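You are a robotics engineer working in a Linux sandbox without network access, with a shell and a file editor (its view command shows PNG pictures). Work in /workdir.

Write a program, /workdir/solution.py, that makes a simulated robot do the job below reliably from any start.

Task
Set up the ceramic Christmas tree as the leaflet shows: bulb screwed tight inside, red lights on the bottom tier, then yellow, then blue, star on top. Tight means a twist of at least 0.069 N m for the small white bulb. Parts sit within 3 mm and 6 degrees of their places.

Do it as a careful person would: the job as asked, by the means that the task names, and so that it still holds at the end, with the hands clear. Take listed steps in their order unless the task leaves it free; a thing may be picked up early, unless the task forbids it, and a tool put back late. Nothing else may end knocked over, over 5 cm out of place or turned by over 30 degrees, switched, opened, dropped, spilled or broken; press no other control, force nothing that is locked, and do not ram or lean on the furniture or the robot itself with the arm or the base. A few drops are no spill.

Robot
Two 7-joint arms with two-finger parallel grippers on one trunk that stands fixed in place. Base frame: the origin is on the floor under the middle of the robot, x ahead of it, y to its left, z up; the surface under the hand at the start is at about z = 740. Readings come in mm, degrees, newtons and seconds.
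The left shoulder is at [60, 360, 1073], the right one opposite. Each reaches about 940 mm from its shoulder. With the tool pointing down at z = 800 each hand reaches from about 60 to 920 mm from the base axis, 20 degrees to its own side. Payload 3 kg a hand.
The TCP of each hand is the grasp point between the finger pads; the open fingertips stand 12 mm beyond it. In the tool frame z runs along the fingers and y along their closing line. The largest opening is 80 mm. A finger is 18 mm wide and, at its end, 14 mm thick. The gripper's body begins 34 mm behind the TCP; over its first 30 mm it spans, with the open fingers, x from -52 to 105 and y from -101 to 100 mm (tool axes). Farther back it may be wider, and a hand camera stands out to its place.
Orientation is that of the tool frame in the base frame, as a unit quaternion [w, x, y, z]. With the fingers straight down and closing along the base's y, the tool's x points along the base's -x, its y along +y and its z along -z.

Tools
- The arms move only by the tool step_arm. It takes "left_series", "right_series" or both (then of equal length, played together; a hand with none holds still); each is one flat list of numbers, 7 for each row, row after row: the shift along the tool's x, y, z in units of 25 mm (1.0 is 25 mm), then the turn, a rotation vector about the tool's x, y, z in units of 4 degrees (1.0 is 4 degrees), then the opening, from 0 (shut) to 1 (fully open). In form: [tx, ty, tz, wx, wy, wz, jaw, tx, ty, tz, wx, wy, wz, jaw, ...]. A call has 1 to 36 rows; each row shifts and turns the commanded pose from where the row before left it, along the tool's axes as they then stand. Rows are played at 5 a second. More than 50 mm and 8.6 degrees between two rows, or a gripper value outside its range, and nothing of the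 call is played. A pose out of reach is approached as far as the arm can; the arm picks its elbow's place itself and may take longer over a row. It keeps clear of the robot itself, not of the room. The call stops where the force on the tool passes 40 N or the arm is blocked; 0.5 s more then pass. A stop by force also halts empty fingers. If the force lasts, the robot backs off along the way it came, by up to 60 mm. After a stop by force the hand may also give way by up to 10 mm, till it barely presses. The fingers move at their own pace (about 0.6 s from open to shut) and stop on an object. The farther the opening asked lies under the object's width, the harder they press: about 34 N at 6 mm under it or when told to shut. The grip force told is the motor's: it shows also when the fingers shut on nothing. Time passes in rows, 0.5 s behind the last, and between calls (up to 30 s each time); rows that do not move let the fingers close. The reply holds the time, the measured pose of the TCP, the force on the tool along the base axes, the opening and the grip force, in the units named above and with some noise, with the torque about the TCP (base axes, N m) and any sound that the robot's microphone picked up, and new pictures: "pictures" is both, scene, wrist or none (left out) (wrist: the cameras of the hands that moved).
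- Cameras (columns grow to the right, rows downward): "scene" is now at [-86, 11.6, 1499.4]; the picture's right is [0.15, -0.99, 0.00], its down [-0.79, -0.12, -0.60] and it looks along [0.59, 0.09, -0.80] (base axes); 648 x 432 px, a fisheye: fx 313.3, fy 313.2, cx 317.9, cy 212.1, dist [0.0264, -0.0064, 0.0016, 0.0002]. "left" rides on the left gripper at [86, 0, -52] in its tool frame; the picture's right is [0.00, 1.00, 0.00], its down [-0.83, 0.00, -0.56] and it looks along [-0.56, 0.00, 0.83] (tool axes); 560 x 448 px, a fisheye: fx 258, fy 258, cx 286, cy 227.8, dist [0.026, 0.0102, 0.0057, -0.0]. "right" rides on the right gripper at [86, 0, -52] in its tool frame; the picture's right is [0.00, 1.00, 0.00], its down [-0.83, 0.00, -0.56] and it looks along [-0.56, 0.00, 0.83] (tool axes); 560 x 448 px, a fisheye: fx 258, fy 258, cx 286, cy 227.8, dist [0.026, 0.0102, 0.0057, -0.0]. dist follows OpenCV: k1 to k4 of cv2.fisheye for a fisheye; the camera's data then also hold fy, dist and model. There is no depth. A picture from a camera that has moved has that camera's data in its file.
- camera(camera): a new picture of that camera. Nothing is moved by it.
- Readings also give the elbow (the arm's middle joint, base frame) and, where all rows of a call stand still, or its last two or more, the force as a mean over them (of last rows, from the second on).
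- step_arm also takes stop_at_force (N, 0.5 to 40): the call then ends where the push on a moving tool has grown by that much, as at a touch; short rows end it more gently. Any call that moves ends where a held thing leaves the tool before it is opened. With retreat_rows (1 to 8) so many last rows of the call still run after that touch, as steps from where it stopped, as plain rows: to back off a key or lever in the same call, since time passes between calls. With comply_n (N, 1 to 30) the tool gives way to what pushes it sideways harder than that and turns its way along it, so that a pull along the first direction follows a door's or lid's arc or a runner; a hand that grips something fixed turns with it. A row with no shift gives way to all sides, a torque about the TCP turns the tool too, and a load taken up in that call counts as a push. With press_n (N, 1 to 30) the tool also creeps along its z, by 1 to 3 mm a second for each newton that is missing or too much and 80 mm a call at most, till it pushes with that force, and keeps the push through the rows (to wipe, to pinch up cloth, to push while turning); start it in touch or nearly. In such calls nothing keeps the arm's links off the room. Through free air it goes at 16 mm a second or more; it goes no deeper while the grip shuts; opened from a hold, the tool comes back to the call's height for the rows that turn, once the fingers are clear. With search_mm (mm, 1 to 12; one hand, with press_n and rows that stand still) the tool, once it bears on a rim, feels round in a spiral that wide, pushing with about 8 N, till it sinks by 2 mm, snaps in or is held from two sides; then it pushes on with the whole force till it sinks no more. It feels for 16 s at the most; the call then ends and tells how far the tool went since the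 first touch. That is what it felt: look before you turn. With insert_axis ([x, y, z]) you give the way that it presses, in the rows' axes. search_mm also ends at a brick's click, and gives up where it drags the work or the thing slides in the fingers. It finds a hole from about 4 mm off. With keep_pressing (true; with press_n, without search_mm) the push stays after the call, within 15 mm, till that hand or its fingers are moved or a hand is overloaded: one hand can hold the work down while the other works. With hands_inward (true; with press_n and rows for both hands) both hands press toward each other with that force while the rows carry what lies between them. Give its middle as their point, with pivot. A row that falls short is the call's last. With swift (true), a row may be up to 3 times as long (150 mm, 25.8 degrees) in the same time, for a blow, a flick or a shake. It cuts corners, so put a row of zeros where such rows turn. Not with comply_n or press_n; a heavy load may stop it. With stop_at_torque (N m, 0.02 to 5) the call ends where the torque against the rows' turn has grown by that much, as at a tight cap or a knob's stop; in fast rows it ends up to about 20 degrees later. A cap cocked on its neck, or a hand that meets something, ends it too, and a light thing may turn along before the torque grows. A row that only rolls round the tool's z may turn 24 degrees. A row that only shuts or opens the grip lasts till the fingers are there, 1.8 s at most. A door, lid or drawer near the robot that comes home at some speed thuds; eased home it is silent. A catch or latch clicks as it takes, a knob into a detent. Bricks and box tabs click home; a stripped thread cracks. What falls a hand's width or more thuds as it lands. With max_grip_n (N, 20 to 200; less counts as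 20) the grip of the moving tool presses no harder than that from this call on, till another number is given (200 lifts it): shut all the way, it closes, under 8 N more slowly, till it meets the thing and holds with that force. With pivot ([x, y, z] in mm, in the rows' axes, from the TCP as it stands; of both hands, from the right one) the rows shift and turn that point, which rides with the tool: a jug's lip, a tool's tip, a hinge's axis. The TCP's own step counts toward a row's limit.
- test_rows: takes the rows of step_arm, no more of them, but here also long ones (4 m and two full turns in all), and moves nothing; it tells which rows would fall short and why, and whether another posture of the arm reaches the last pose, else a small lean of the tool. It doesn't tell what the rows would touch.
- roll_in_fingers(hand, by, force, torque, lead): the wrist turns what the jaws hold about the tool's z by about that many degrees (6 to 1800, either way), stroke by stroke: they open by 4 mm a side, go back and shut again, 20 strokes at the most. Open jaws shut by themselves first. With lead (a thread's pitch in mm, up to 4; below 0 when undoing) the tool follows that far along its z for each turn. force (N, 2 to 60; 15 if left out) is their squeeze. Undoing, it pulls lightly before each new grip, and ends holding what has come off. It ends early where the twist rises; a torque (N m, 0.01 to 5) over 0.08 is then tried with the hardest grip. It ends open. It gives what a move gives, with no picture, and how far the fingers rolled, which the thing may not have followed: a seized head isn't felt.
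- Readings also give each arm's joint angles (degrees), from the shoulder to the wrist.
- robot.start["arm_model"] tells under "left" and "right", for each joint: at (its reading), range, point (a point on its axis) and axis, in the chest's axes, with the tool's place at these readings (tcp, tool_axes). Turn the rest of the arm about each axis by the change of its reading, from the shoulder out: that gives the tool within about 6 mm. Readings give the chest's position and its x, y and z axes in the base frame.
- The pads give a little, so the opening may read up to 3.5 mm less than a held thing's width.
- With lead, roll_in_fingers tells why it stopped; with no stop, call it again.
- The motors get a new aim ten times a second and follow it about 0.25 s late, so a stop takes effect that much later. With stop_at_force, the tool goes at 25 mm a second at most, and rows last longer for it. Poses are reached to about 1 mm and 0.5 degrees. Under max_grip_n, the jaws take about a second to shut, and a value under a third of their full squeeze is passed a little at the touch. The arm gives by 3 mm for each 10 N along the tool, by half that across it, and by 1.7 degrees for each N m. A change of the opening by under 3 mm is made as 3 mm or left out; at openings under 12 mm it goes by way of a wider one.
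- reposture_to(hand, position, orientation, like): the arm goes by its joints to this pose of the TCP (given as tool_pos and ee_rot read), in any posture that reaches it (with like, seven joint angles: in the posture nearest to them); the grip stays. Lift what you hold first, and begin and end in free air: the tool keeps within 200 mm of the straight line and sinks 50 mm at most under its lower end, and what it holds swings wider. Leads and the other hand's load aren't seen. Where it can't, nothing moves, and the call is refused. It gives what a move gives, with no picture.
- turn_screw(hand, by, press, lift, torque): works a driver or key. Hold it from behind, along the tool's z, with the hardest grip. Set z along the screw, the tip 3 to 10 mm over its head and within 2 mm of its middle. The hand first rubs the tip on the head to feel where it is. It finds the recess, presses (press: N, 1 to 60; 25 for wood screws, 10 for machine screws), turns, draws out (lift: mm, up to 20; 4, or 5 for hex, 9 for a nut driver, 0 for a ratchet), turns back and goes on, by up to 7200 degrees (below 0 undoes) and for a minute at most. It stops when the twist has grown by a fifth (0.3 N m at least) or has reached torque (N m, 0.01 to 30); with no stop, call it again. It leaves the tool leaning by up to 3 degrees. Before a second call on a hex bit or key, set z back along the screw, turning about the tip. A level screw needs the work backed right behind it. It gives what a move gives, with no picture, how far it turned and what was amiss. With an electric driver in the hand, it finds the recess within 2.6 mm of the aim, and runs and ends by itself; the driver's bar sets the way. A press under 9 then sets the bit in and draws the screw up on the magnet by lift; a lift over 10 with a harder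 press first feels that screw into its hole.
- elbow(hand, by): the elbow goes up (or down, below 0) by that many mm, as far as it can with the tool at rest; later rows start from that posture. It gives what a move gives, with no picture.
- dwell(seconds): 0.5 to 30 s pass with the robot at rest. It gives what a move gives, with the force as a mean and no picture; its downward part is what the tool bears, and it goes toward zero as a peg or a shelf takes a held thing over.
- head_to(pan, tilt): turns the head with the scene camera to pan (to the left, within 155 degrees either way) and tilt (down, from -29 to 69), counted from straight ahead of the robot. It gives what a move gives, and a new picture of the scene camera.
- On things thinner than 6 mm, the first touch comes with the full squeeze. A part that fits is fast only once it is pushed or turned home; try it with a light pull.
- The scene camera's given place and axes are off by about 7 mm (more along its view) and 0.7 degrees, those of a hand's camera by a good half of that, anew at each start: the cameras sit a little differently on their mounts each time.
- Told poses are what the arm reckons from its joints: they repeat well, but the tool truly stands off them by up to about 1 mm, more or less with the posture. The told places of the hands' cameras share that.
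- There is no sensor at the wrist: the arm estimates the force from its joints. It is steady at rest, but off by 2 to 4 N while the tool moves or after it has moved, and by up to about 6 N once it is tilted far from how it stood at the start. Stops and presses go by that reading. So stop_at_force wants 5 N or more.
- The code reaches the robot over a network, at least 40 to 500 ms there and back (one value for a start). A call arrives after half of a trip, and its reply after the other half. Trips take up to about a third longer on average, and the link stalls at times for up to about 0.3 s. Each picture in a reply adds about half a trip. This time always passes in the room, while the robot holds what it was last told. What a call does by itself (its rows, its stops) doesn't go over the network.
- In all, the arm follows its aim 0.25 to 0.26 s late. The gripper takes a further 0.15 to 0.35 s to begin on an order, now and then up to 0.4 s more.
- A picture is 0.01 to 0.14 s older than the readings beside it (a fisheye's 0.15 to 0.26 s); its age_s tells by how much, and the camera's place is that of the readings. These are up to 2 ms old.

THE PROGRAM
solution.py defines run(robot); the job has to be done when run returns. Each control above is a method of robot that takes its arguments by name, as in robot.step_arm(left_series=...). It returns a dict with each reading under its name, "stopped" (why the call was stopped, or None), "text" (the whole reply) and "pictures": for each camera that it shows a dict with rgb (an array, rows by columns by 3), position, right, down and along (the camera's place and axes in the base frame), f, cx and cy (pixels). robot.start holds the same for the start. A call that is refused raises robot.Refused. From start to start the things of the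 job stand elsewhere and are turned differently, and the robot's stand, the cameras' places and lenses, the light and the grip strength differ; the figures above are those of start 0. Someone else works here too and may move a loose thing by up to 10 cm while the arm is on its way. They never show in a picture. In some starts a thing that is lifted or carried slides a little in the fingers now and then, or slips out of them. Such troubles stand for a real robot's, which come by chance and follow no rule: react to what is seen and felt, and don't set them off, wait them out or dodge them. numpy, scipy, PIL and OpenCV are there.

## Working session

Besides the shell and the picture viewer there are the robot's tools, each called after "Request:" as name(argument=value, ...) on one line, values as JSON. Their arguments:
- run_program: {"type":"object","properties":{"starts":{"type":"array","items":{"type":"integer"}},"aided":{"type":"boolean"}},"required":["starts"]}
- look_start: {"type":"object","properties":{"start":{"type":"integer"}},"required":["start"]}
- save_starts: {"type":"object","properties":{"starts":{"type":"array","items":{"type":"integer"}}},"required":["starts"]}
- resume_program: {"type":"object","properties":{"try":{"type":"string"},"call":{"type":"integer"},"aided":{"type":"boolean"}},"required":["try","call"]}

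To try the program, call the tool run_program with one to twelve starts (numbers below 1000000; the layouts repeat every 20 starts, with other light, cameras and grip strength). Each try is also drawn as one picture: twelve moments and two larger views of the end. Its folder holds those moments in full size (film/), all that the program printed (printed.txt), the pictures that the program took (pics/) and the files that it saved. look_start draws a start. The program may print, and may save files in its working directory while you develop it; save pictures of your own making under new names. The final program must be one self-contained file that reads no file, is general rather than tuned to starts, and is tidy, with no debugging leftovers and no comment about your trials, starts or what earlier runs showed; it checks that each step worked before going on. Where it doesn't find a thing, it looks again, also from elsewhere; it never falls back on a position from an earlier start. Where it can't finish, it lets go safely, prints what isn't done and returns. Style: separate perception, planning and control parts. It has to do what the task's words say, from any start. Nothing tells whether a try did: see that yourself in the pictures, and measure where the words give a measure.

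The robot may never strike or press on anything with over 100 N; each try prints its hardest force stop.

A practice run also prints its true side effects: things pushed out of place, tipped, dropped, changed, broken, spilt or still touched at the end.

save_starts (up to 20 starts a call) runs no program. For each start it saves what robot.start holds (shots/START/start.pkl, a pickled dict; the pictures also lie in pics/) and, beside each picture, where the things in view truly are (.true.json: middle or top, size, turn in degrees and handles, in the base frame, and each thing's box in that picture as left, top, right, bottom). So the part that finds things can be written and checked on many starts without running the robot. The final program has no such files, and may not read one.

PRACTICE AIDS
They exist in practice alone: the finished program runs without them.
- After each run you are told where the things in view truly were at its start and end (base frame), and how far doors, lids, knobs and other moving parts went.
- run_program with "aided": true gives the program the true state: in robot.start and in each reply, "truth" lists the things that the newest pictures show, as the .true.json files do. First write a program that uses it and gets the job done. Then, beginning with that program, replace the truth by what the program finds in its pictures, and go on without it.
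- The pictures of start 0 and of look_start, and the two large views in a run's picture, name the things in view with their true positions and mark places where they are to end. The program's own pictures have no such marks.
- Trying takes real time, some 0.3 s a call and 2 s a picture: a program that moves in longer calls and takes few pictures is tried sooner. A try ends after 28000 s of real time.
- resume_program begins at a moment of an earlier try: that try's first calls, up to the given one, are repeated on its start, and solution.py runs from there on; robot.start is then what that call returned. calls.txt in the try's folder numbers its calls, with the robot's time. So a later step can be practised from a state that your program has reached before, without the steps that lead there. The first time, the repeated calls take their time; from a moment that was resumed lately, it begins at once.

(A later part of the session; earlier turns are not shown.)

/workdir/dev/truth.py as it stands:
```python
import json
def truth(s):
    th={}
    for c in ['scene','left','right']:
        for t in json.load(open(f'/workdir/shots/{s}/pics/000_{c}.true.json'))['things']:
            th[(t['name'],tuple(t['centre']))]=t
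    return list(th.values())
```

```bash
cd /workdir/dev; cat src/55_skills.py src/60_job.py
```

```text
class Crew:
    """The two hands at work in the scene; only one of them is away from its rest at a time."""

    GENTLE, FIRM = 20, 200      # limits of the grip force
    UNSEEN = Thing("anything", TABLE, Pose((0, 0, TABLE_HEIGHT + 235)))
    SURVEY = [(400, 380, 0, 72), (610, 380, 0, 78), (610, 120, 0, 78), (400, 120, 0, 72)]
    FURTHER = [(500, 540, -30, 80), (720, 250, 0, 90), (670, 0, -45, 85), (450, 250, -60, 90)]
    NUDGES = [[(0, 0)], [(0, 0), (1.7, 0), (-1.7, 0)],
              [(0, 0), (0, 1.5), (0, -1.5), (3.2, 0), (-3.2, 0)],
              [(0, 0), (1.7, 1.5), (-1.7, 1.5), (1.7, -1.5), (-1.7, -1.5)]]

    def __init__(self, robot):
        link = Link(robot)
        self.hands = {side: Hand(link, side) for side in SIDES}
        self.arms = {side: hand.arm for side, hand in self.hands.items()}
        self.scene = None
        self.aim = None     # where the tool was last bound for
        self.random = np.random.default_rng(0)

    @property
    def planner(self):
        return Planner(self.arms, self.scene)

    def other(self, hand):
        return self.hands[OTHER_SIDE[hand.side]]

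    # ---- Getting about

    def space(self, hand, keep_high=False):
        other = self.other(hand)
        things = arm_as_things(other.arm, other.posture, other.pose, other.width)
        things += self.scene.things([hand.load]) if self.scene else []
        things += [self.UNSEEN] if keep_high or not self.scene else []
        return Space(hand.arm, things, hand.width, hand.carried())

    def travel(self, hand, posture, keep_high=False):
        if np.abs(hand.posture - posture).max() > 1:
            hand.follow(self.space(hand, keep_high).transit(hand.posture, posture))

    def reach(self, hand, pose, keep_high=False):
        """Goes to the pose, if that can be done; tells whether it could."""
        scores, postures = self.space(hand, keep_high).rate([[pose]])
        if np.isfinite(scores[0]):
            self.travel(hand, postures[0], keep_high)
        return np.isfinite(scores[0])

    def park(self, hand):
        self.travel(hand, hand.arm.rest)

    def begin(self, way, opening=None):
        """Brings a hand to the beginning of the way, and gives that hand."""
        hand, self.aim = self.hands[way.side], way.route[-1]
        self.park(self.other(hand))
        if opening:
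            hand.set_opening(opening)
        self.travel(hand, way.posture)
        return hand

    def withdraw(self):
        """Takes the hands out of tight places, and to their rests."""
        for hand in self.hands.values():
            if self.space(hand).posture_gap(hand.posture[None])[0] < 15:
                if hand.load:
                    hand.feel(hand.pose.moved(40 * Z), force=12)
                else:
                    hand.set_opening(min(hand.width + 6, FULLY_OPEN))
                    hand.feel(back(hand.pose, 50), force=12)
        for hand in sorted(self.hands.values(), key=lambda hand: -hand.pose.p[2]):
            self.park(hand)

    # ---- Looking round

    def look_from(self, hand, x, y, heading, elevation):
        """Brings the camera high over the table; y and heading count toward the hand's side."""
        sign = SIDES[hand.side]
        R = pointing(sign * heading, 55.7 - elevation) @ CAMERA_MOUNT.R
        camera = Pose((x, sign * y, TABLE_HEIGHT + 395), R)
        return self.reach(hand, camera @ CAMERA_MOUNT.inverse(), keep_high=True)

    def prepare(self):
        """Clears the view and finds how the cameras sit on the hands."""
        for hand in self.hands.values():
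            hand.move(Pose((*hand.pose.p[:2], TABLE_HEIGHT + 380), hand.pose.R))
        for hand in self.hands.values():
            self.park(hand)
        for hand in self.hands.values():
            views = []
            for y in (200, 330, 80):
                self.look_from(hand, 340, y, 0, 115)
                for opening in (20, 50, 80):
                    hand.set_opening(opening)
                    views.append(hand.look())
                mount, quality = fit_mount(views)
                if quality > 0.8:
                    break
            hand.mount = mount
            self.park(hand)

    def views_from(self, stations, scatter):
        views = []
        for hand in self.hands.values():
            if not hand.load:
                hand.set_opening(FULLY_OPEN)
            for station in stations:
                if self.look_from(hand, *station + scatter * self.random.uniform(-1, 1, 4)
                                  * (40, 40, 30, 5)):
                    views.append(hand.look())
            self.park(hand)
        return views

    def survey(self):
        """Finds all things anew; looks from further places while any of them is missing."""
        views, trouble = [], None
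        for stations, scatter in ((self.SURVEY, 0), (self.FURTHER, 0), (self.SURVEY, 1)):
            views += self.views_from(stations, scatter)
            try:
                scene = self.scene or Scene(views)
                scene.update(views, [hand.load for hand in self.hands.values() if hand.load])
                self.scene, trouble = scene, None
                if scene.complete():
                    break
            except Setback as setback:
                trouble = setback
        if trouble:
            raise trouble

    # ---- Small parts

    def take(self, pick, grip):
        """Picks a part up; gives the hand, or None if a closer look calls for another plan."""
        hand, part = self.begin(pick, grip.opening), pick.goal
        far, near = pick.route[:2]
        views = [hand.look(far)]
        self.scene.confirm(part, views)
        views.append(hand.look(near))
        part.views += views
        self.scene.refind(part, part.views)
        pick = self.planner.pick(hand.side, part, grip, least=0.3, near=pick.route[-1])
        if not pick:
            hand.move(far)
            if len(part.views) > 6:
                raise Setback(f"the {part.name} part can't be got at")
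            return None
        tool = pick.route[-1]
        part.pose = tool @ grip.pose
        hand.move(back(tool, 30))
        if hand.feel(tool) > 3:
            raise Setback(f"the fingers met something at the {part.name} part")
        self.scene.refine(part, views + [hand.look()])
        hand.grasp(part, grip, self.GENTLE)
        self.scene.loose.remove(part)
        hand.move(tool.moved(20 * Z), step=6)
        hand.move(tool.moved(50 * Z))
        return hand

    def measure_hold(self, hand):
        """Shows the held part to the other hand's camera, to learn how it sits in the fingers."""
        observer, sign = self.other(hand), SIDES[hand.side]
        for place in ((400, 0, TABLE_HEIGHT + 320), (360, 0, TABLE_HEIGHT + 380)):
            shown = Pose(place, turn(X, -45 * sign) @ DOWN)
            if self.reach(hand, shown):
                break
        else:
            raise Setback("there is no room to inspect the part")
        watching = Pose(place, turn(X, 45 * sign) @ pointing(90 * sign)).stepped((25, 0, -65))
        holders = {}
        for pose in (shown, shown.stepped(rotation=180 * Z)):
            if self.reach(hand, pose) and self.reach(observer, watching):
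                own, view = hand.look(), observer.look()
                view.screens += own.screens
                holders.update({own: own.tool, view: own.tool})
            self.travel(observer, observer.arm.rest)
        hold = search_hold(holders, hand.load.name, hand.hold, hand.grip.height)
        hand.load.pose, hand.hold = hand.load.pose @ hand.hold.inverse() @ hold, hold

    def keeps_hold(self, hand, views, others=(), in_doubt=False):
        """Tells whether the held part has slid no more than a little, and takes that much up."""
        hold, quality = follow_hold(views, hand.load.name, hand.hold, hand.grip.height, others)
        if quality < 0.45:
            return in_doubt
        kept = np.linalg.norm(hold.p - hand.hold.p) < 2.5
        if kept:
            hand.hold = hold
        return kept

    def push_in(self, hand, place, roll, nudges, measured):
        """Lowers the held part into the place; tells whether it went in, or else draws it back.

        The nudges shift the aim, first of all in the direction that the hand's camera judges worst.
        """
        far, near, beside, *_ = put_route(tool_for(place, roll, hand.hold))
        across, slack = beside.R[:, 1], 3 if hand.load.name == "bulb" else 2.2
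        hand.move(beside, step=12)
        for nudge in np.array(nudges) @ (np.cross(across, Z), across):
            *_, above, _, _, tool = put_route(tool_for(place.moved(nudge), roll, hand.hold))
            hand.move(above, step=12)
            if hand.feel(tool, force=6, step=3) < slack and self.keeps_hold(
                    hand, [hand.look()], [Thing("hole", HOLE, place)], in_doubt=measured):
                return True
            if not self.keeps_hold(hand, [hand.look(above, step=6)], in_doubt=True):
                break
        hand.move(near, far)
        return False

    def insert(self, hand):
        """Puts the held part into its place; tells whether there was a way to."""
        scene, part = self.scene, hand.load
        host = scene.base if part.name == "bulb" else scene.tree
        seen_end_on = part.name in COLOURS and part.pose.tilt > 45
        for attempt, nudges in enumerate(self.NUDGES):
            if measured := attempt > 0 or seen_end_on:
                self.measure_hold(hand)
            put = self.planner.put(hand.side, part.name, hand.grip, hand.hold, least=0.3)
            if not put:
                return False
            self.begin(put)
            views = [hand.look(pose) for pose in put.route[:2]]
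            scene.refind(host, views)
            if (self.keeps_hold(hand, views) or attempt > 0) and self.push_in(
                    hand, scene.places(part.name)[put.goal], put.roll, nudges, measured):
                far, near = put_route(hand.pose)[:2]
                hand.release()
                hand.move(back(hand.pose, 35), step=10)
                scene.accept(part.name, put.goal, [hand.look(near), hand.look(far)])
                return True
        raise Setback(f"the {part.name} part doesn't go in")

    def put_aside(self, hand):
        """Puts the held part down on a free spot."""
        part = hand.load
        way = self.planner.aside(hand.side, part, hand.grip, hand.hold)
        if not way:
            raise Setback(f"there is no room to put the {part.name} part down")
        self.begin(way)
        tool = way.route[-1]
        hand.move(tool.moved(50 * Z), tool.moved(12 * Z))
        hand.feel(tool.moved(-1.5 * Z), force=5, step=3)
        part.pose, part.views = way.goal, []
        hand.release()
        self.scene.loose.append(part)
        hand.move(way.route[2], step=8)
        self.scene.refind(part, [hand.look(pose) for pose in way.route[1::-1]])

    def screw_bulb(self):
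        """Turns the bulb till it is tight, and feels whether it has gone all the way in."""
        scene, grip = self.scene, SCREWING_GRIP
        bulb = Thing("bulb", BULB, scene.places("bulb")[None])
        bare = copy.copy(scene)
        bare.bulb_in = False
        way = best_of(Planner(self.arms, bare).pick(side, bulb, grip) for side in self.arms)
        if not way:
            raise Setback("no hand reaches the bulb in its socket")
        hand = self.begin(way, grip.opening + 4)
        scene.refind(scene.base, [hand.look(pose) for pose in way.route[:2]])
        tool = Pose(scene.base.pose.apply((BULB_ON_THREAD + grip.height) * Z), way.route[-1].R)
        hand.move(back(tool, 35))
        if hand.feel(tool) > 3:
            raise Setback("the fingers met something at the bulb")
        hand.set_opening(0, max_grip_n=self.GENTLE)
        if hand.width < grip.width - 5:
            scene.bulb_in = False
            raise Setback("the bulb is not in its socket")
        if not any(hand.twist(BULB_TORQUE, BULB_PITCH) for _ in range(4)):
            raise Setback("the bulb doesn't get tight")
        hand.move(back(tool, 40))
        hand.set_opening(0)
        top = scene.base.pose.p[2] + BULB_TIGHT + BULB.height
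        hand.feel(Pose((*tool.p[:2], top + FINGERTIP - 6), tool.R), force=5, step=3)
        proud = hand.pose.p[2] - FINGERTIP - top
        hand.move(way.route[0])
        if abs(proud) > 4:
            raise Setback("the bulb has not gone all the way in")

    # ---- The tree and the base

    def carry(self, thing, way, lift, on_base=False):
        """Carries the tree or the base along the way; the base is looked at first if it is the goal."""
        scene, grip, goal = self.scene, CARRYING_GRIPS[thing.name], way.goal
        hand = self.begin(way, grip.opening + 4)
        far, tool = way.route[:2]
        if on_base and not scene.tree_up:
            over = back(way.route[-1], 110)
            views = [hand.look(over), hand.look(over.stepped((40, 0, 30)))]
            scene.refind(scene.base, views)
            goal = Pose(scene.tree_place().p, goal.R)
        views = [hand.look(far)]
        scene.refind(thing, views)
        views.append(hand.look(back(tool_for(thing.pose, way.roll, grip.pose), 45)))
        scene.refind(thing, views)
        tool, origin = tool_for(thing.pose, way.roll, grip.pose), thing.pose
        hand.move(back(tool, 40))
        if hand.feel(tool) > 3:
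            raise Setback(f"the fingers met something at the {thing.name}")
        hand.grasp(thing, grip, self.FIRM)
        try:
            self.set_down(hand, goal, lift)
        except Setback:
            if hand.load:
                self.set_down(hand, origin, lift, exact=False)
            raise

    def set_down(self, hand, goal, lift, exact=True):
        """Brings the held tree or base to the goal, lets go of it and checks where it stands."""
        thing = hand.load
        target = goal @ hand.hold.inverse()
        path = carry_route(hand.pose, target, max(hand.pose.p[2], target.p[2]) + lift)
        hand.move(path[0], step=8)
        hand.move(*path[1:-1], step=14, turn_step=6)
        for _ in range(4):
            if thing.name == "tree":
                hand.hold = tree_in_hand(hand.look(), self.scene.filled, hand.hold)
            target = goal @ hand.hold.inverse()
            hand.move(target.moved(min(lift, 14) * Z), step=10)
            hand.feel(target.moved(-4 * Z), step=3)
            if hand.pose.p[2] < target.p[2] + 4.5 or not exact:
                break
            hand.move(target.moved(14 * Z), step=6)
        else:
            raise Setback(f"the {thing.name} doesn't go down into its place")
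        thing.pose = hand.pose @ hand.hold
        hand.release()
        self.scene.refind(thing, [hand.look(back(target, distance), step=12) for distance in (45, 110)])


# ======================================================================================
# The job
# ======================================================================================

class Job:
    """Works through the leaflet, and decides each step from the state of the scene."""

    MOST_STEPS, MOST_SETBACKS = 90, 14

    def __init__(self, robot):
        self.crew = Crew(robot)
        self.base_checked = self.bulb_tight = False

    def left_to_do(self):
        scene = self.crew.scene
        if not scene:
            return ["everything"]
        return (["bulb"] * (not self.bulb_tight) + ["tree"] * (not scene.tree_seated)
                + [name for name in (*COLOURS, "star") if scene.empty_holes(name)])

    def step(self):
        crew, scene, name = self.crew, self.crew.scene, self.left_to_do()[0]
        crew.aim = None
        holder = next((hand for hand in crew.hands.values() if hand.load), None)
        if holder:
            if holder.load.name != name or not crew.insert(holder):
                crew.put_aside(holder)
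        elif not self.base_checked:
            self.steady_base()
        elif name == "bulb" and scene.bulb_in:
            self.tighten_bulb()
        elif name == "tree":
            self.set_tree()
        else:
            self.fetch(name)

    def carry(self, thing, goals, lift, on_base=False):
        way = self.crew.planner.carry(thing, goals, lift)
        if not way:
            raise Setback(f"no hand can carry the {thing.name}")
        self.crew.carry(thing, way, lift, on_base)

    def steady_base(self):
        """A base that hangs over the tray's edge is shifted a little."""
        if goal := self.crew.planner.steadier_base():
            self.carry(self.crew.scene.base, [goal], lift=12)
        self.base_checked = True

    def tighten_bulb(self):
        scene = self.crew.scene
        if flat_distance(scene.tree.pose.p, scene.base.pose.p) < 170:
            self.move_tree_from(scene.base)
        self.crew.screw_bulb()
        self.bulb_tight = True

    def move_tree_from(self, thing):
        way = self.crew.planner.tree_aside(thing)
        if not way:
            raise Setback("there is no room to set the tree aside")
        self.crew.carry(self.crew.scene.tree, way, lift=90)

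    def move_aside(self, part, depth=2):
        """Moves a part to a spot where it is easy to take, or else what is in the way of that.

        Tells whether there was anything to do.
        """
        planner = self.crew.planner
        found = planner.any_pick(part)
        obstacle = None if found else planner.obstacle_to(part)
        if obstacle is self.crew.scene.tree:
            self.move_tree_from(part)
            return True
        if obstacle and depth and self.move_aside(obstacle, depth - 1):
            return True
        found = found or planner.any_pick(part, least=0.4)
        if found and (hand := self.crew.take(*found)):
            self.crew.put_aside(hand)
        return bool(found)

    def set_tree(self):
        scene = self.crew.scene
        if any(self.move_aside(part) for part in self.crew.planner.parts_in_the_way()):
            return
        place = scene.tree_place()
        self.carry(scene.tree, [place.stepped(rotation=angle * Z) for angle in (0, -40, 40)],
                   lift=55, on_base=True)

    def fetch(self, name):
        """Picks up a part of that name, or else makes that possible."""
        scene, planner = self.crew.scene, self.crew.planner
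        parts = sorted(scene.parts(name), key=lambda part: -part.pose.tilt)
        if not parts:
            raise Setback(f"no {name} part is in sight")
        for part in parts:
            if found := planner.direct_pick(part):
                return self.crew.take(*found)
        for part in parts if name != "bulb" else []:
            if pose := planner.tree_turn(part):
                return self.carry(scene.tree, [pose], lift=3, on_base=True)
        if not any(self.move_aside(part) for part in parts):
            raise Setback(f"no hand can take a {name} part")

    def run(self):
        """Steps on till a last survey finds all in place, or till it has tried long enough."""
        crew, setbacks, surveyed = self.crew, 0, False
        crew.prepare()
        must_look = True
        for _ in range(self.MOST_STEPS):
            try:
                if must_look:
                    crew.withdraw()
                    crew.survey()
                    must_look, surveyed = False, True
                elif self.left_to_do():
                    surveyed = False
                    self.step()
                elif surveyed:
                    return
                else:
                    must_look = True
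            except Setback as setback:
                print(f"Looking again: {setback}.")
                if not must_look:
                    crew.scene.note_mishap(crew.aim)
                setbacks, must_look = setbacks + 1, True
                if setbacks > self.MOST_SETBACKS:
                    break
        self.give_up()

    def give_up(self):
        crew = self.crew
        try:
            for hand in crew.hands.values():
                if hand.load:
                    crew.put_aside(hand)
            crew.withdraw()
        except Setback as setback:
            print(f"Could not clear away: {setback}.")
        print("Not done:", ", ".join(self.left_to_do()) or "the last check")


def run(robot):
    Job(robot).run()
```

Request:
run_program(starts=[90,51,53,48,44,47,54,59,61,62,77,98], aided=true)

```text
start 90: the program ran to its end; ended at 1264 s after 638 calls; force stops 0; side effects: none; picture: runs/033_start90/film.png
truly, at the start (base frame, mm): tree base middle [692.0, 49.0, 770.0], turned 32.0 degrees; ceramic tree middle [679.0, 266.0, 842.0], turned 66.0 degrees; red peg light middle [515.0, -55.0, 766.0], turned -175.0 degrees; red peg light middle [586.0, -328.0, 766.0], turned -66.0 degrees; red peg light middle [727.0, -253.0, 766.0], turned 93.0 degrees; red peg light middle [577.0, -12.0, 766.0], turned -105.0 degrees; red peg light middle [505.0, -199.0, 757.0], turned 177.0 degrees; yellow peg light middle [704.0, -184.0, 766.0], turned -14.0 degrees; yellow peg light middle [595.0, -117.0, 755.0], turned 79.0 degrees; yellow peg light middle [510.0, -350.0, 757.0], turned 159.0 degrees; yellow peg light middle [520.0, -166.0, 766.0], turned -47.0 degrees; blue peg light middle [503.0, 100.0, 757.0], turned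 -34.0 degrees; blue peg light middle [572.0, 111.0, 766.0], turned 96.0 degrees; blue peg light middle [731.0, -101.0, 766.0], turned -62.0 degrees; orange star middle [690.0, -280.0, 780.0], turned -90.0 degrees; small white bulb middle [463.0, 299.0, 750.0], turned -28.0 degrees
truly, at the end (base frame, mm): tree base middle [691.0, 49.0, 770.0], turned 32.0 degrees; ceramic tree middle [692.0, 49.0, 876.0], turned 147.0 degrees; red peg light middle [639.0, 112.0, 805.0], turned -119.0 degrees; red peg light middle [614.0, 18.0, 805.0], turned -10.0 degrees; red peg light middle [737.0, 117.0, 805.0], turned 149.0 degrees; red peg light middle [772.0, 27.0, 805.0], turned 12.0 degrees; red peg light middle [696.0, -35.0, 805.0], turned 173.0 degrees; yellow peg light middle [678.0, 107.0, 847.0], turned -48.0 degrees; yellow peg light middle [633.0, 35.0, 847.0], turned -114.0 degrees; yellow peg light middle [704.0, -11.0, 847.0], turned 41.0 degrees; blue peg light middle [713.0, 82.0, 887.0], turned -52.0 degrees; blue peg light middle [652.0, 50.0, 887.0], turned 125.0 degrees; blue peg light middle [710.0, 13.0, 887.0], turned -34.0 degrees; orange star middle [692.0, 48.0, 987.0], turned -33.0 degrees
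Looking again: the fingers met something at the star part.
real 1371 s, cpu 101 s

start 51: the program ran to its end; ended at 1043 s after 569 calls; force stops 0; side effects: none; picture: runs/033_start51/film.png
truly, at the start (base frame, mm): tree base middle [494.0, -32.0, 770.0], turned -47.0 degrees; ceramic tree middle [480.0, 180.0, 842.0], turned 77.0 degrees; red peg light middle [656.0, -35.0, 766.0], turned 144.0 degrees; red peg light middle [596.0, -254.0, 766.0], turned 103.0 degrees; red peg light middle [730.0, -192.0, 757.0], turned -111.0 degrees; red peg light middle [485.0, -140.0, 766.0], turned -126.0 degrees; red peg light middle [446.0, -337.0, 757.0], turned 59.0 degrees; yellow peg light middle [541.0, -296.0, 766.0], turned 97.0 degrees; yellow peg light middle [691.0, -28.0, 766.0], turned -159.0 degrees; yellow peg light middle [673.0, -381.0, 766.0], turned -102.0 degrees; yellow peg light middle [719.0, -229.0, 766.0], turned 131.0 degrees; blue peg light middle [610.0, -358.0, 766.0], turned -105.0 degrees; blue peg light middle [744.0, -125.0, 746.0], turned -102.0 degrees; blue peg light middle [710.0, -278.0, 766.0], turned 113.0 degrees; orange star middle [640.0, -380.0, 780.0], turned -90.0 degrees; small white bulb middle [563.0, 385.0, 759.0], turned -52.0 degrees
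truly, at the end (base frame, mm): tree base middle [494.0, -32.0, 770.0], turned -46.0 degrees; ceramic tree middle [495.0, -32.0, 876.0], turned 78.0 degrees; red peg light middle [535.0, 40.0, 805.0], turned 161.0 degrees; red peg light middle [417.0, -65.0, 805.0], turned -73.0 degrees; red peg light middle [575.0, -49.0, 805.0], turned -48.0 degrees; red peg light middle [438.0, 31.0, 805.0], turned 119.0 degrees; red peg light middle [501.0, -114.0, 805.0], turned 33.0 degrees; yellow peg light middle [442.0, -64.0, 847.0], turned 132.0 degrees; yellow peg light middle [543.0, 1.0, 847.0], turned 160.0 degrees; yellow peg light middle [461.0, 19.0, 847.0], turned 20.0 degrees; yellow peg light middle [526.0, -82.0, 847.0], turned 148.0 degrees; blue peg light middle [532.0, -40.0, 887.0], turned 92.0 degrees; blue peg light middle [481.0, 7.0, 887.0], turned -117.0 degrees; blue peg light middle [466.0, -61.0, 887.0], turned 57.0 degrees; orange star middle [493.0, -31.0, 987.0], turned -102.0 degrees
real 1207 s, cpu 75 s

start 53: the program ran to its end; ended at 1023 s after 566 calls; force stops 0; side effects: none; picture: runs/033_start53/film.png
truly, at the start (base frame, mm): tree base middle [629.0, -27.0, 770.0], turned -152.0 degrees; ceramic tree middle [587.0, 282.0, 842.0], turned -101.0 degrees; red peg light middle [470.0, 105.0, 766.0], turned 0.0 degrees; red peg light middle [600.0, -329.0, 766.0], turned 102.0 degrees; red peg light middle [479.0, 34.0, 766.0], turned 51.0 degrees; red peg light middle [545.0, -238.0, 755.0], turned -89.0 degrees; red peg light middle [439.0, -321.0, 757.0], turned -172.0 degrees; yellow peg light middle [482.0, -182.0, 766.0], turned -168.0 degrees; yellow peg light middle [685.0, -350.0, 766.0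], turned -7.0 degrees; yellow peg light middle [703.0, -300.0, 766.0], turned 84.0 degrees; yellow peg light middle [457.0, -28.0, 757.0], turned 42.0 degrees; blue peg light middle [709.0, 138.0, 766.0], turned -76.0 degrees; blue peg light middle [654.0, -372.0, 766.0], turned 125.0 degrees; blue peg light middle [599.0, -382.0, 766.0], turned 110.0 degrees; orange star middle [640.0, -330.0, 780.0], turned -90.0 degrees; small white bulb middle [593.0, 484.0, 750.0], turned -134.0 degrees
truly, at the end (base frame, mm): tree base middle [629.0, -27.0, 770.0], turned -152.0 degrees; ceramic tree middle [627.0, -27.0, 876.0], turned -55.0 degrees; red peg light middle [653.0, -106.0, 805.0], turned -86.0 degrees; red peg light middle [562.0, 24.0, 805.0], turned 100.0 degrees; red peg light middle [561.0, -74.0, 805.0], turned 170.0 degrees; red peg light middle [655.0, 53.0, 805.0], turned 74.0 degrees; yellow peg light middle [639.0, 33.0, 847.0], turned 75.0 degrees; yellow peg light middle [619.0, -86.0, 847.0], turned -60.0 degrees; yellow peg light middle [688.0, -36.0, 847.0], turned 89.0 degrees; yellow peg light middle [570.0, -17.0, 847.0], turned -14.0 degrees; blue peg light middle [597.0, -49.0, 887.0], turned 19.0 degrees; blue peg light middle [625.0, 14.0, 887.0], turned -80.0 degrees; blue peg light middle [665.0, -43.0, 887.0], turned 145.0 degrees; orange star middle [629.0, -27.0, 987.0], turned -54.0 degrees
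Looking again: the tree is not where it was.
real 1152 s, cpu 96 s

start 48: the program ran to its end; ended at 1117 s after 613 calls; force stops 0; side effects: none; picture: runs/033_start48/film.png
truly, at the start (base frame, mm): tree base middle [627.0, 66.0, 770.0], turned -97.0 degrees; ceramic tree middle [587.0, 239.0, 842.0], turned 89.0 degrees; red peg light middle [700.0, -371.0, 766.0], turned -101.0 degrees; red peg light middle [611.0, -39.0, 766.0], turned -159.0 degrees; red peg light middle [582.0, -82.0, 766.0], turned -130.0 degrees; red peg light middle [473.0, -127.0, 766.0], turned 11.0 degrees; red peg light middle [463.0, -354.0, 766.0], turned 27.0 degrees; yellow peg light middle [432.0, 92.0, 746.0], turned 89.0 degrees; yellow peg light middle [592.0, -349.0, 766.0], turned -132.0 degrees; yellow peg light middle [565.0, -44.0, 766.0], turned -4.0 degrees; yellow peg light middle [556.0, -324.0, 766.0], turned -36.0 degrees; blue peg light middle [535.0, -119.0, 766.0], turned -119.0 degrees; blue peg light middle [476.0, -25.0, 766.0], turned 100.0 degrees; blue peg light middle [607.0, -283.0, 766.0], turned 9.0 degrees; orange star middle [637.0, -320.0, 780.0], turned -90.0 degrees; small white bulb middle [601.0, 397.0, 759.0], turned -162.0 degrees
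truly, at the end (base frame, mm): tree base middle [626.0, 67.0, 770.0], turned -96.0 degrees; ceramic tree middle [628.0, 69.0, 876.0], turned 146.0 degrees; red peg light middle [549.0, 39.0, 805.0], turned -180.0 degrees; red peg light middle [576.0, 133.0, 805.0], turned 80.0 degrees; red peg light middle [707.0, 45.0, 805.0], turned -59.0 degrees; red peg light middle [673.0, 137.0, 805.0], turned -142.0 degrees; red peg light middle [630.0, -15.0, 805.0], turned -51.0 degrees; yellow peg light middle [639.0, 9.0, 847.0], turned -2.0 degrees; yellow peg light middle [568.0, 56.0, 847.0], turned 165.0 degrees; yellow peg light middle [615.0, 127.0, 847.0], turned -98.0 degrees; blue peg light middle [587.0, 70.0, 887.0], turned 59.0 degrees; blue peg light middle [645.0, 32.0, 887.0], turned 140.0 degrees; blue peg light middle [649.0, 101.0, 887.0], turned -113.0 degrees; orange star middle [627.0, 68.0, 987.0], turned 146.0 degrees
real 1287 s, cpu 84 s

start 44: the program ran to its end; ended at 1229 s after 581 calls; force stops 0; side effects: none; picture: runs/033_start44/film.png
truly, at the start (base frame, mm): tree base middle [618.0, 5.0, 770.0], turned -88.0 degrees; ceramic tree middle [666.0, 292.0, 842.0], turned -45.0 degrees; red peg light middle [615.0, -368.0, 766.0], turned 149.0 degrees; red peg light middle [753.0, -193.0, 766.0], turned -117.0 degrees; red peg light middle [654.0, -110.0, 766.0], turned 114.0 degrees; red peg light middle [647.0, -349.0, 766.0], turned -158.0 degrees; red peg light middle [470.0, -357.0, 757.0], turned 87.0 degrees; yellow peg light middle [762.0, -74.0, 766.0], turned -63.0 degrees; yellow peg light middle [714.0, -307.0, 766.0], turned 163.0 degrees; yellow peg light middle [756.0, -329.0, 766.0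], turned 139.0 degrees; yellow peg light middle [730.0, -391.0, 766.0], turned -155.0 degrees; blue peg light middle [503.0, 21.0, 757.0], turned -42.0 degrees; blue peg light middle [716.0, -245.0, 766.0], turned 177.0 degrees; blue peg light middle [563.0, -112.0, 766.0], turned -114.0 degrees; orange star middle [698.0, -353.0, 780.0], turned -88.0 degrees; small white bulb middle [628.0, 97.0, 759.0], turned 163.0 degrees
truly, at the end (base frame, mm): tree base middle [617.0, 5.0, 770.0], turned -88.0 degrees; ceramic tree middle [617.0, 6.0, 876.0], turned -174.0 degrees; red peg light middle [536.0, 21.0, 805.0], turned 94.0 degrees; red peg light middle [575.0, -68.0, 805.0], turned -172.0 degrees; red peg light middle [608.0, 86.0, 805.0], turned -91.0 degrees; red peg light middle [673.0, -58.0, 805.0], turned -42.0 degrees; yellow peg light middle [579.0, -43.0, 847.0], turned -87.0 degrees; yellow peg light middle [655.0, 50.0, 847.0], turned 138.0 degrees; yellow peg light middle [663.0, -34.0, 847.0], turned 7.0 degrees; yellow peg light middle [570.0, 42.0, 847.0], turned 74.0 degrees; blue peg light middle [613.0, 43.0, 887.0], turned -81.0 degrees; blue peg light middle [585.0, -20.0, 887.0], turned -72.0 degrees; blue peg light middle [654.0, -13.0, 887.0], turned -17.0 degrees; orange star middle [617.0, 4.0, 987.0], turned -174.0 degrees
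real 1312 s, cpu 75 s

start 47: the program ran to its end; ended at 966 s after 473 calls; force stops 0; side effects: none; picture: runs/033_start47/film.png
truly, at the start (base frame, mm): tree base middle [517.0, 122.0, 770.0], turned -134.0 degrees; ceramic tree middle [567.0, 358.0, 842.0], turned 12.0 degrees; red peg light middle [560.0, 11.0, 766.0], turned 101.0 degrees; red peg light middle [478.0, -350.0, 757.0], turned -80.0 degrees; red peg light middle [477.0, -46.0, 766.0], turned 55.0 degrees; red peg light middle [654.0, 14.0, 766.0], turned -120.0 degrees; red peg light middle [465.0, -259.0, 757.0], turned -111.0 degrees; yellow peg light middle [593.0, -312.0, 766.0], turned 117.0 degrees; yellow peg light middle [605.0, -6.0, 766.0], turned 166.0 degrees; yellow peg light middle [584.0, -254.0, 766.0], turned -119.0 degrees; yellow peg light middle [698.0, -110.0, 766.0], turned 120.0 degrees; blue peg light middle [612.0, -149.0, 766.0], turned -155.0 degrees; blue peg light middle [615.0, -184.0, 766.0], turned 117.0 degrees; blue peg light middle [645.0, 57.0, 766.0], turned -154.0 degrees; orange star middle [650.0, -256.0, 780.0], turned -85.0 degrees; small white bulb middle [452.0, 241.0, 759.0], turned -132.0 degrees
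truly, at the end (base frame, mm): tree base middle [518.0, 122.0, 770.0], turned -134.0 degrees; ceramic tree middle [517.0, 121.0, 876.0], turned -27.0 degrees; red peg light middle [576.0, 63.0, 805.0], turned 104.0 degrees; red peg light middle [592.0, 160.0, 805.0], turned 147.0 degrees; red peg light middle [436.0, 136.0, 805.0], turned -108.0 degrees; red peg light middle [479.0, 49.0, 805.0], turned 168.0 degrees; red peg light middle [505.0, 205.0, 805.0], turned 162.0 degrees; yellow peg light middle [575.0, 140.0, 847.0], turned -30.0 degrees; yellow peg light middle [536.0, 65.0, 847.0], turned 123.0 degrees; yellow peg light middle [461.0, 105.0, 847.0], turned -160.0 degrees; yellow peg light middle [500.0, 179.0, 847.0], turned 48.0 degrees; blue peg light middle [558.0, 124.0, 887.0], turned 27.0 degrees; blue peg light middle [496.0, 156.0, 887.0], turned -137.0 degrees; blue peg light middle [499.0, 87.0, 887.0], turned 178.0 degrees; orange star middle [518.0, 123.0, 987.0], turned 152.0 degrees
real 1026 s, cpu 63 s

start 54: the program ran to its end; ended at 1565 s after 762 calls; force stops 0; side effects: none; picture: runs/033_start54/film.png
truly, at the start (base frame, mm): tree base middle [581.0, -15.0, 770.0], turned -91.0 degrees; ceramic tree middle [597.0, 178.0, 842.0], turned 59.0 degrees; red peg light middle [701.0, -333.0, 766.0], turned 69.0 degrees; red peg light middle [568.0, -129.0, 766.0], turned -162.0 degrees; red peg light middle [615.0, -221.0, 766.0], turned 59.0 degrees; red peg light middle [634.0, -422.0, 766.0], turned 171.0 degrees; red peg light middle [447.0, -340.0, 757.0], turned -74.0 degrees; yellow peg light middle [693.0, -155.0, 766.0], turned 83.0 degrees; yellow peg light middle [462.0, -149.0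, 757.0], turned 131.0 degrees; yellow peg light middle [471.0, -211.0, 766.0], turned -16.0 degrees; yellow peg light middle [689.0, -248.0, 766.0], turned -45.0 degrees; blue peg light middle [550.0, -220.0, 755.0], turned -90.0 degrees; blue peg light middle [529.0, -97.0, 766.0], turned -130.0 degrees; blue peg light middle [685.0, -208.0, 766.0], turned -69.0 degrees; orange star middle [641.0, -376.0, 780.0], turned -91.0 degrees; small white bulb middle [528.0, 396.0, 759.0], turned 132.0 degrees
truly, at the end (base frame, mm): tree base middle [580.0, -15.0, 770.0], turned -94.0 degrees; ceramic tree middle [580.0, -17.0, 876.0], turned 18.0 degrees; red peg light middle [512.0, -65.0, 805.0], turned 131.0 degrees; red peg light middle [512.0, 33.0, 805.0], turned 62.0 degrees; red peg light middle [606.0, -94.0, 805.0], turned 174.0 degrees; red peg light middle [604.0, 64.0, 805.0], turned -147.0 degrees; yellow peg light middle [633.0, -42.0, 847.0], turned 146.0 degrees; yellow peg light middle [553.0, -69.0, 847.0], turned 163.0 degrees; yellow peg light middle [606.0, 38.0, 847.0], turned -148.0 degrees; yellow peg light middle [526.0, 12.0, 847.0], turned -9.0 degrees; blue peg light middle [605.0, 15.0, 887.0], turned -177.0 degrees; blue peg light middle [540.0, -7.0, 887.0], turned 158.0 degrees; blue peg light middle [592.0, -53.0, 887.0], turned -85.0 degrees; orange star middle [580.0, -15.0, 987.0], turned -161.0 degrees
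Looking again: the red part slipped out of the fingers.
real 1631 s, cpu 113 s

start 59: the program ran to its end; ended at 1274 s after 558 calls; force stops 0; side effects: none; picture: runs/033_start59/film.png
truly, at the start (base frame, mm): tree base middle [509.0, 28.0, 770.0], turned 69.0 degrees; ceramic tree middle [641.0, 302.0, 842.0], turned -179.0 degrees; red peg light middle [552.0, -236.0, 766.0], turned -151.0 degrees; red peg light middle [677.0, 73.0, 766.0], turned -163.0 degrees; red peg light middle [648.0, -205.0, 766.0], turned 25.0 degrees; red peg light middle [724.0, -192.0, 766.0], turned -100.0 degrees; red peg light middle [420.0, -220.0, 757.0], turned 63.0 degrees; yellow peg light middle [556.0, -168.0, 766.0], turned 174.0 degrees; yellow peg light middle [473.0, 145.0, 766.0], turned -85.0 degrees; yellow peg light middle [684.0, 33.0, 766.0], turned 150.0 degrees; yellow peg light middle [679.0, -225.0, 766.0], turned -149.0 degrees; blue peg light middle [701.0, 1.0, 766.0], turned 179.0 degrees; blue peg light middle [690.0, 128.0, 766.0], turned -27.0 degrees; blue peg light middle [484.0, -73.0, 766.0], turned 118.0 degrees; orange star middle [645.0, -279.0, 780.0], turned -91.0 degrees; small white bulb middle [487.0, 217.0, 759.0], turned -163.0 degrees
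truly, at the end (base frame, mm): tree base middle [509.0, 27.0, 770.0], turned 69.0 degrees; ceramic tree middle [510.0, 29.0, 876.0], turned 142.0 degrees; red peg light middle [430.0, 5.0, 805.0], turned -133.0 degrees; red peg light middle [463.0, 97.0, 805.0], turned -96.0 degrees; red peg light middle [587.0, 0.0, 805.0], turned 66.0 degrees; red peg light middle [506.0, -55.0, 805.0], turned -95.0 degrees; red peg light middle [560.0, 94.0, 805.0], turned 56.0 degrees; yellow peg light middle [517.0, -31.0, 847.0], turned 91.0 degrees; yellow peg light middle [502.0, 87.0, 847.0], turned -64.0 degrees; yellow peg light middle [450.0, 21.0, 847.0], turned -68.0 degrees; yellow peg light middle [569.0, 36.0, 847.0], turned -128.0 degrees; blue peg light middle [524.0, -9.0, 887.0], turned -99.0 degrees; blue peg light middle [534.0, 60.0, 887.0], turned -82.0 degrees; blue peg light middle [470.0, 34.0, 887.0], turned 49.0 degrees; orange star middle [510.0, 28.0, 987.0], turned -38.0 degrees
real 1333 s, cpu 72 s

start 61: the program ran to its end; ended at 1269 s after 645 calls; force stops 0; side effects: none; picture: runs/033_start61/film.png
truly, at the start (base frame, mm): tree base middle [591.0, 110.0, 770.0], turned 79.0 degrees; ceramic tree middle [519.0, 379.0, 842.0], turned -101.0 degrees; red peg light middle [730.0, 104.0, 757.0], turned 73.0 degrees; red peg light middle [613.0, -93.0, 766.0], turned 94.0 degrees; red peg light middle [656.0, -239.0, 766.0], turned -95.0 degrees; red peg light middle [462.0, 4.0, 755.0], turned -100.0 degrees; red peg light middle [430.0, -135.0, 757.0], turned -23.0 degrees; yellow peg light middle [690.0, 65.0, 766.0], turned -24.0 degrees; yellow peg light middle [613.0, -121.0, 766.0], turned -39.0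 degrees; yellow peg light middle [668.0, -89.0, 766.0], turned -38.0 degrees; yellow peg light middle [505.0, -248.0, 757.0], turned -120.0 degrees; blue peg light middle [692.0, -10.0, 766.0], turned -8.0 degrees; blue peg light middle [709.0, 186.0, 766.0], turned 170.0 degrees; blue peg light middle [455.0, 166.0, 757.0], turned 128.0 degrees; orange star middle [640.0, -180.0, 780.0], turned -90.0 degrees; small white bulb middle [591.0, 516.0, 759.0], turned 87.0 degrees
truly, at the end (base frame, mm): tree base middle [590.0, 110.0, 770.0], turned 80.0 degrees; ceramic tree middle [589.0, 110.0, 876.0], turned -68.0 degrees; red peg light middle [513.0, 80.0, 805.0], turned 140.0 degrees; red peg light middle [536.0, 174.0, 805.0], turned 42.0 degrees; red peg light middle [671.0, 91.0, 805.0], turned -43.0 degrees; red peg light middle [634.0, 182.0, 805.0], turned 68.0 degrees; red peg light middle [596.0, 28.0, 805.0], turned 177.0 degrees; yellow peg light middle [646.0, 88.0, 847.0], turned -77.0 degrees; yellow peg light middle [614.0, 166.0, 847.0], turned -76.0 degrees; yellow peg light middle [535.0, 135.0, 847.0], turned 118.0 degrees; yellow peg light middle [567.0, 56.0, 847.0], turned -52.0 degrees; blue peg light middle [622.0, 87.0, 887.0], turned 59.0 degrees; blue peg light middle [554.0, 96.0, 887.0], turned -49.0 degrees; blue peg light middle [596.0, 150.0, 887.0], turned 104.0 degrees; orange star middle [590.0, 111.0, 987.0], turned -68.0 degrees
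Looking again: the right hand was stopped: stopped in row 9 (right hand): the arm was blocked (hand on something outside); the commanded pose is now the measured one.
real 1424 s, cpu 130 s

start 62: the program ran to its end; ended at 1706 s after 760 calls; force stops 0; side effects: none; picture: runs/033_start62/film.png
truly, at the start (base frame, mm): tree base middle [659.0, 211.0, 770.0], turned -91.0 degrees; ceramic tree middle [596.0, 429.0, 842.0], turned 71.0 degrees; red peg light middle [659.0, 294.0, 766.0], turned 169.0 degrees; red peg light middle [741.0, 65.0, 766.0], turned -88.0 degrees; red peg light middle [562.0, 97.0, 766.0], turned -178.0 degrees; red peg light middle [796.0, -181.0, 755.0], turned -90.0 degrees; red peg light middle [567.0, -203.0, 766.0], turned 177.0 degrees; yellow peg light middle [739.0, 107.0, 766.0], turned -48.0 degrees; yellow peg light middle [744.0, 274.0, 766.0], turned -57.0 degrees; yellow peg light middle [671.0, 92.0, 766.0], turned -67.0 degrees; yellow peg light middle [759.0, -62.0, 766.0], turned -60.0 degrees; blue peg light middle [622.0, 106.0, 766.0], turned -102.0 degrees; blue peg light middle [817.0, 260.0, 757.0], turned 67.0 degrees; blue peg light middle [765.0, 184.0, 766.0], turned 126.0 degrees; orange star middle [723.0, -150.0, 780.0], turned -91.0 degrees; small white bulb middle [742.0, 558.0, 759.0], turned 45.0 degrees
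truly, at the end (base frame, mm): tree base middle [658.0, 211.0, 770.0], turned -91.0 degrees; ceramic tree middle [661.0, 211.0, 876.0], turned 114.0 degrees; red peg light middle [578.0, 228.0, 805.0], turned -66.0 degrees; red peg light middle [714.0, 149.0, 805.0], turned -60.0 degrees; red peg light middle [618.0, 139.0, 805.0], turned 80.0 degrees; yellow peg light middle [637.0, 154.0, 847.0], turned -69.0 degrees; yellow peg light middle [715.0, 189.0, 847.0], turned -109.0 degrees; yellow peg light middle [603.0, 232.0, 847.0], turned -172.0 degrees; blue peg light middle [627.0, 234.0, 887.0], turned 54.0 degrees; blue peg light middle [655.0, 171.0, 887.0], turned -148.0 degrees; orange star middle [659.0, 210.0, 987.0], turned -66.0 degrees
Looking again: the red part slipped out of the fingers.
real 1680 s, cpu 114 s

start 77: the program ran to its end; ended at 1233 s after 589 calls; force stops 0; side effects: none; picture: runs/033_start77/film.png
truly, at the start (base frame, mm): tree base middle [506.0, -14.0, 770.0], turned 171.0 degrees; ceramic tree middle [598.0, 202.0, 842.0], turned -89.0 degrees; red peg light middle [698.0, -402.0, 766.0], turned -127.0 degrees; red peg light middle [725.0, -199.0, 766.0], turned 22.0 degrees; red peg light middle [625.0, -306.0, 766.0], turned -28.0 degrees; red peg light middle [620.0, -180.0, 766.0], turned -130.0 degrees; red peg light middle [427.0, -302.0, 746.0], turned -64.0 degrees; yellow peg light middle [688.0, -129.0, 766.0], turned -48.0 degrees; yellow peg light middle [697.0, -171.0, 766.0], turned -69.0 degrees; yellow peg light middle [715.0, -232.0, 766.0], turned 109.0 degrees; yellow peg light middle [473.0, -258.0, 766.0], turned -104.0 degrees; blue peg light middle [611.0, 82.0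, 766.0], turned -4.0 degrees; blue peg light middle [690.0, 42.0, 766.0], turned 174.0 degrees; blue peg light middle [741.0, -80.0, 747.0], turned 105.0 degrees; orange star middle [652.0, -372.0, 780.0], turned -89.0 degrees; small white bulb middle [561.0, 362.0, 759.0], turned -8.0 degrees
truly, at the end (base frame, mm): tree base middle [505.0, -13.0, 770.0], turned 171.0 degrees; ceramic tree middle [502.0, -12.0, 876.0], turned -129.0 degrees; red peg light middle [434.0, -58.0, 805.0], turned 166.0 degrees; red peg light middle [439.0, 40.0, 805.0], turned -78.0 degrees; red peg light middle [525.0, -93.0, 805.0], turned -142.0 degrees; red peg light middle [586.0, -17.0, 805.0], turned 40.0 degrees; red peg light middle [533.0, 65.0, 805.0], turned 142.0 degrees; yellow peg light middle [444.0, -19.0, 847.0], turned -119.0 degrees; yellow peg light middle [510.0, -72.0, 847.0], turned 73.0 degrees; yellow peg light middle [564.0, -6.0, 847.0], turned -20.0 degrees; yellow peg light middle [497.0, 47.0, 847.0], turned 172.0 degrees; blue peg light middle [497.0, -52.0, 887.0], turned -148.0 degrees; blue peg light middle [541.0, 2.0, 887.0], turned 89.0 degrees; blue peg light middle [473.0, 12.0, 887.0], turned 67.0 degrees; orange star middle [504.0, -13.0, 987.0], turned 50.0 degrees
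real 1341 s, cpu 78 s

start 98: the program ran to its end; ended at 1472 s after 673 calls; force stops 0; side effects: none; picture: runs/033_start98/film.png
truly, at the start (base frame, mm): tree base middle [578.0, 51.0, 770.0], turned 170.0 degrees; ceramic tree middle [565.0, 290.0, 842.0], turned -104.0 degrees; red peg light middle [628.0, -75.0, 766.0], turned 100.0 degrees; red peg light middle [682.0, -118.0, 766.0], turned -93.0 degrees; red peg light middle [705.0, -251.0, 766.0], turned -140.0 degrees; red peg light middle [791.0, -207.0, 746.0], turned -106.0 degrees; red peg light middle [468.0, -301.0, 766.0], turned -74.0 degrees; yellow peg light middle [471.0, 88.0, 766.0], turned -98.0 degrees; yellow peg light middle [601.0, -100.0, 766.0], turned 25.0 degrees; yellow peg light middle [611.0, -196.0, 766.0], turned 136.0 degrees; yellow peg light middle [725.0, -293.0, 757.0], turned -170.0 degrees; blue peg light middle [702.0, 85.0, 766.0], turned 45.0 degrees; blue peg light middle [545.0, -206.0, 766.0], turned 117.0 degrees; blue peg light middle [475.0, -193.0, 766.0], turned 96.0 degrees; orange star middle [640.0, -300.0, 780.0], turned -90.0 degrees; small white bulb middle [561.0, 448.0, 759.0], turned -98.0 degrees
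truly, at the end (base frame, mm): tree base middle [577.0, 51.0, 770.0], turned 170.0 degrees; ceramic tree middle [575.0, 53.0, 876.0], turned -145.0 degrees; red peg light middle [574.0, -31.0, 805.0], turned -103.0 degrees; red peg light middle [627.0, 118.0, 805.0], turned 123.0 degrees; red peg light middle [529.0, 120.0, 805.0], turned 28.0 degrees; red peg light middle [497.0, 28.0, 805.0], turned -92.0 degrees; red peg light middle [654.0, 25.0, 805.0], turned -84.0 degrees; yellow peg light middle [517.0, 63.0, 847.0], turned -81.0 degrees; yellow peg light middle [635.0, 41.0, 847.0], turned -165.0 degrees; yellow peg light middle [587.0, 111.0, 847.0], turned 36.0 degrees; yellow peg light middle [566.0, -7.0, 847.0], turned 150.0 degrees; blue peg light middle [554.0, 85.0, 887.0], turned -160.0 degrees; blue peg light middle [617.0, 55.0, 887.0], turned -58.0 degrees; blue peg light middle [559.0, 16.0, 887.0], turned 146.0 degrees; orange star middle [576.0, 52.0, 987.0], turned -145.0 degrees
Looking again: the tree is not where it was.
real 1507 s, cpu 126 s
```

```bash
cd /workdir; for s in 90 51 53 48 44 47 54 59 61 62 77 98; do echo "== $s"; grep -E "!!|stopped|rose|refus" runs/033_start$s/log.txt | cut -c1-170; done; ls runs/033_start61; cat dev/rec.py dev/calls.py
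```

```text
== 90
  78   241    stopped: the twist at the wrist rose to the torque asked for
 559  1118 !! the fingers met something at the star part q0.86
== 51
  99   269    stopped: the twist at the wrist rose to the torque asked for
== 53
  81   234    stopped: the twist at the wrist rose to the torque asked for
  93   264 !! the tree is not where it was q0.13
== 48
 102   269    stopped: the twist at the wrist rose to the torque asked for
== 44
  76   248    stopped: the twist at the wrist rose to the torque asked for
== 47
  83   259    stopped: the twist at the wrist rose to the torque asked for
== 54
  80   247    stopped: the twist at the wrist rose to the torque asked for
 224   533    stopped: stopped in row 12 (right hand): the held thing left the tool; the commanded pose is now the measured one
 224   533 !! the red part slipped out of the fingers q0.94
== 59
 103   324    stopped: the twist at the wrist rose to the torque asked for
== 61
  86   256    stopped: the twist at the wrist rose to the torque asked for
 240   539    stopped: stopped in row 9 (right hand): the arm was blocked (hand on something outside); the commanded pose is now the measured one
 240   539 !! the right hand was stopped: stopped in row 9 (right hand): the arm was blocked (hand on something outside); the commanded pose is now the measured one q0.97
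== 62
  70   182 !! reposture_to was refused: it found no way there; nothing moved q0.95
 110   330    stopped: the twist at the wrist rose to the torque asked for
 215   562    stopped: stopped in row 2 (right hand): the held thing left the tool; the commanded pose is now the measured one
 215   562 !! the red part slipped out of the fingers q0.85
== 77
 125   352    stopped: the twist at the wrist rose to the torque asked for
== 98
 124   345    stopped: the twist at the wrist rose to the torque asked for
 180   472 !! the tree is not where it was q0.13
calls.txt
cases.pkl
film
film.png
log.txt
pics
printed.txt
record.pkl
solution.py
states.jsonl
import pickle,cv2,numpy as np,sys
sys.path.insert(0,'/workdir/dev')
np.set_printoptions(suppress=True,linewidth=200)
def unpack(r):
    if isinstance(r,str): return r
    r=dict(r); r['pictures']={k:dict(p,rgb=cv2.imdecode(p['rgb'],1)) for k,p in r['pictures'].items()}; return r
def load(run):
    f=open(f'/workdir/runs/{run}/record.pkl','rb'); start=pickle.load(f); L=[]
    while True:
        try: L.append(pickle.load(f))
        except Exception: break
    return start,L
def toolpose(C,r,h):
    w,x,y,z=r[h+'_ee_rot']; return C.Pose(r[h+'_tool_pos'],C.Rotation.from_quat([x,y,z,w]).as_matrix())
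def views(C,L,where,hand=None,mounts=None):
    out=[]
    for i,(tool,k,r,stack) in enumerate(L):
        if isinstance(r,str) or where not in stack or not r['pictures']: continue
        r=unpack(r)
        for h,p in r['pictures'].items():
            if h=='scene' or (hand and h!=hand): continue
            v=C.View(p,toolpose(C,r,h),mounts[h] if mounts else C.CAMERA_MOUNT,r[h+'_grip_width']); v.side=h; v.call=i+1; v.reply=r; out.append(v)
    return out
import glob,json
from truth import truth
RUNS=sorted(p.split('/')[-1] for p in glob.glob('/workdir/runs/01[45]_start*'))
def short(n):
    for k in('red','yellow','blue','star','bulb','base','tree'):
        if k in n: return k
    return n
def mounts_of(C,run):
    m,ds=pickle.load(open('/workdir/dev/fing2.pkl','rb'))
    return {h:C.CAMERA_MOUNT.stepped(ds[run,h][:3],ds[run,h][3:6]) for h in('left','right')}
def stnum(run): return int(run.split('start')[1])
def states(run): return [json.loads(l) for l in open(f'/workdir/runs/{run}/states.jsonl')]
def state_mounts(C,run): return {h:C.Pose(*e['mount']) for h,e in states(run)[0][1]['hands'].items()}
def scene_of(C,d):
    s=C.Scene.__new__(C.Scene)
    for n in ("tray","leaflet","tree","base"): setattr(s,n,C.Thing(n,C.SHAPES[n],C.Pose(*d[n])))
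    s.tray.floor=True
    s.table=C.Thing("table",C.TABLE,s.tray.pose.stepped(-C.TRAY_HEIGHT*C.Z),floor=True)
    s.racks=[C.Thing("rack",r,s.tray.pose) for r in C.RACKS]
    s.loose=[C.Thing(n,C.SHAPES[n],C.Pose(*p)) for n,p in d["loose"]]
    s.mishaps=[]; s.filled,s.bulb_in,s.held=set(d["filled"]),d["bulb_in"],d["held"]
    return s
def at(C,run,calls,L=None,n0=0):
    L=L or load(run)[1]; ms=state_mounts(C,run); out=[]
    for c in calls:
        r=unpack(L[c-1-n0][2])
        for h,p in r['pictures'].items():
            v=C.View(p,toolpose(C,r,h),ms[h],r[h+'_grip_width']); v.side=h; v.call=c; v.reply=r; out.append(v)
    return out
def scene_at(C,run,n): return scene_of(C,[d for k,d in states(run) if k<=n][-1])
def tr(v,key): return [t for t in v.reply['truth'] if key in t['name']]
from shp0 import *
run=sys.argv[1]; a,b=int(sys.argv[2]),int(sys.argv[3]); key=sys.argv[4] if len(sys.argv)>4 else None
st,L=load(run); ST=states(run); n0=ST[0][0] if ST[0][0]>60 else 0
for c in range(a,b+1):
    tool,k,r,stack=L[c-1-n0]
    if isinstance(r,str): print(c,tool,'REFUSED',r,k); continue
    h=k.get('hand') or ('left' if 'left_series' in k else 'right')
    ex={x:r[x] for x in r if 'sound' in x or 'heard' in x}
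    s=f"{c} {r['time']:.1f} {tool[:6]} {h[0]} {'/'.join(stack[2:5])} p{np.round(r[h+'_tool_pos'])} F{np.round(r[h+'_contact_force'],1)} w{r[h+'_grip_width']} q{np.round(r[h+'_joint angles'])} {ex or ''} {(r['stopped'] or '')[:40]}"
    if key and r['pictures']: s+=' '+str([(np.round(t['centre'],1).tolist(),t['tilt'],t['yaw']) for t in r.get('truth',[]) if key in t['name']])
    print(s)
```

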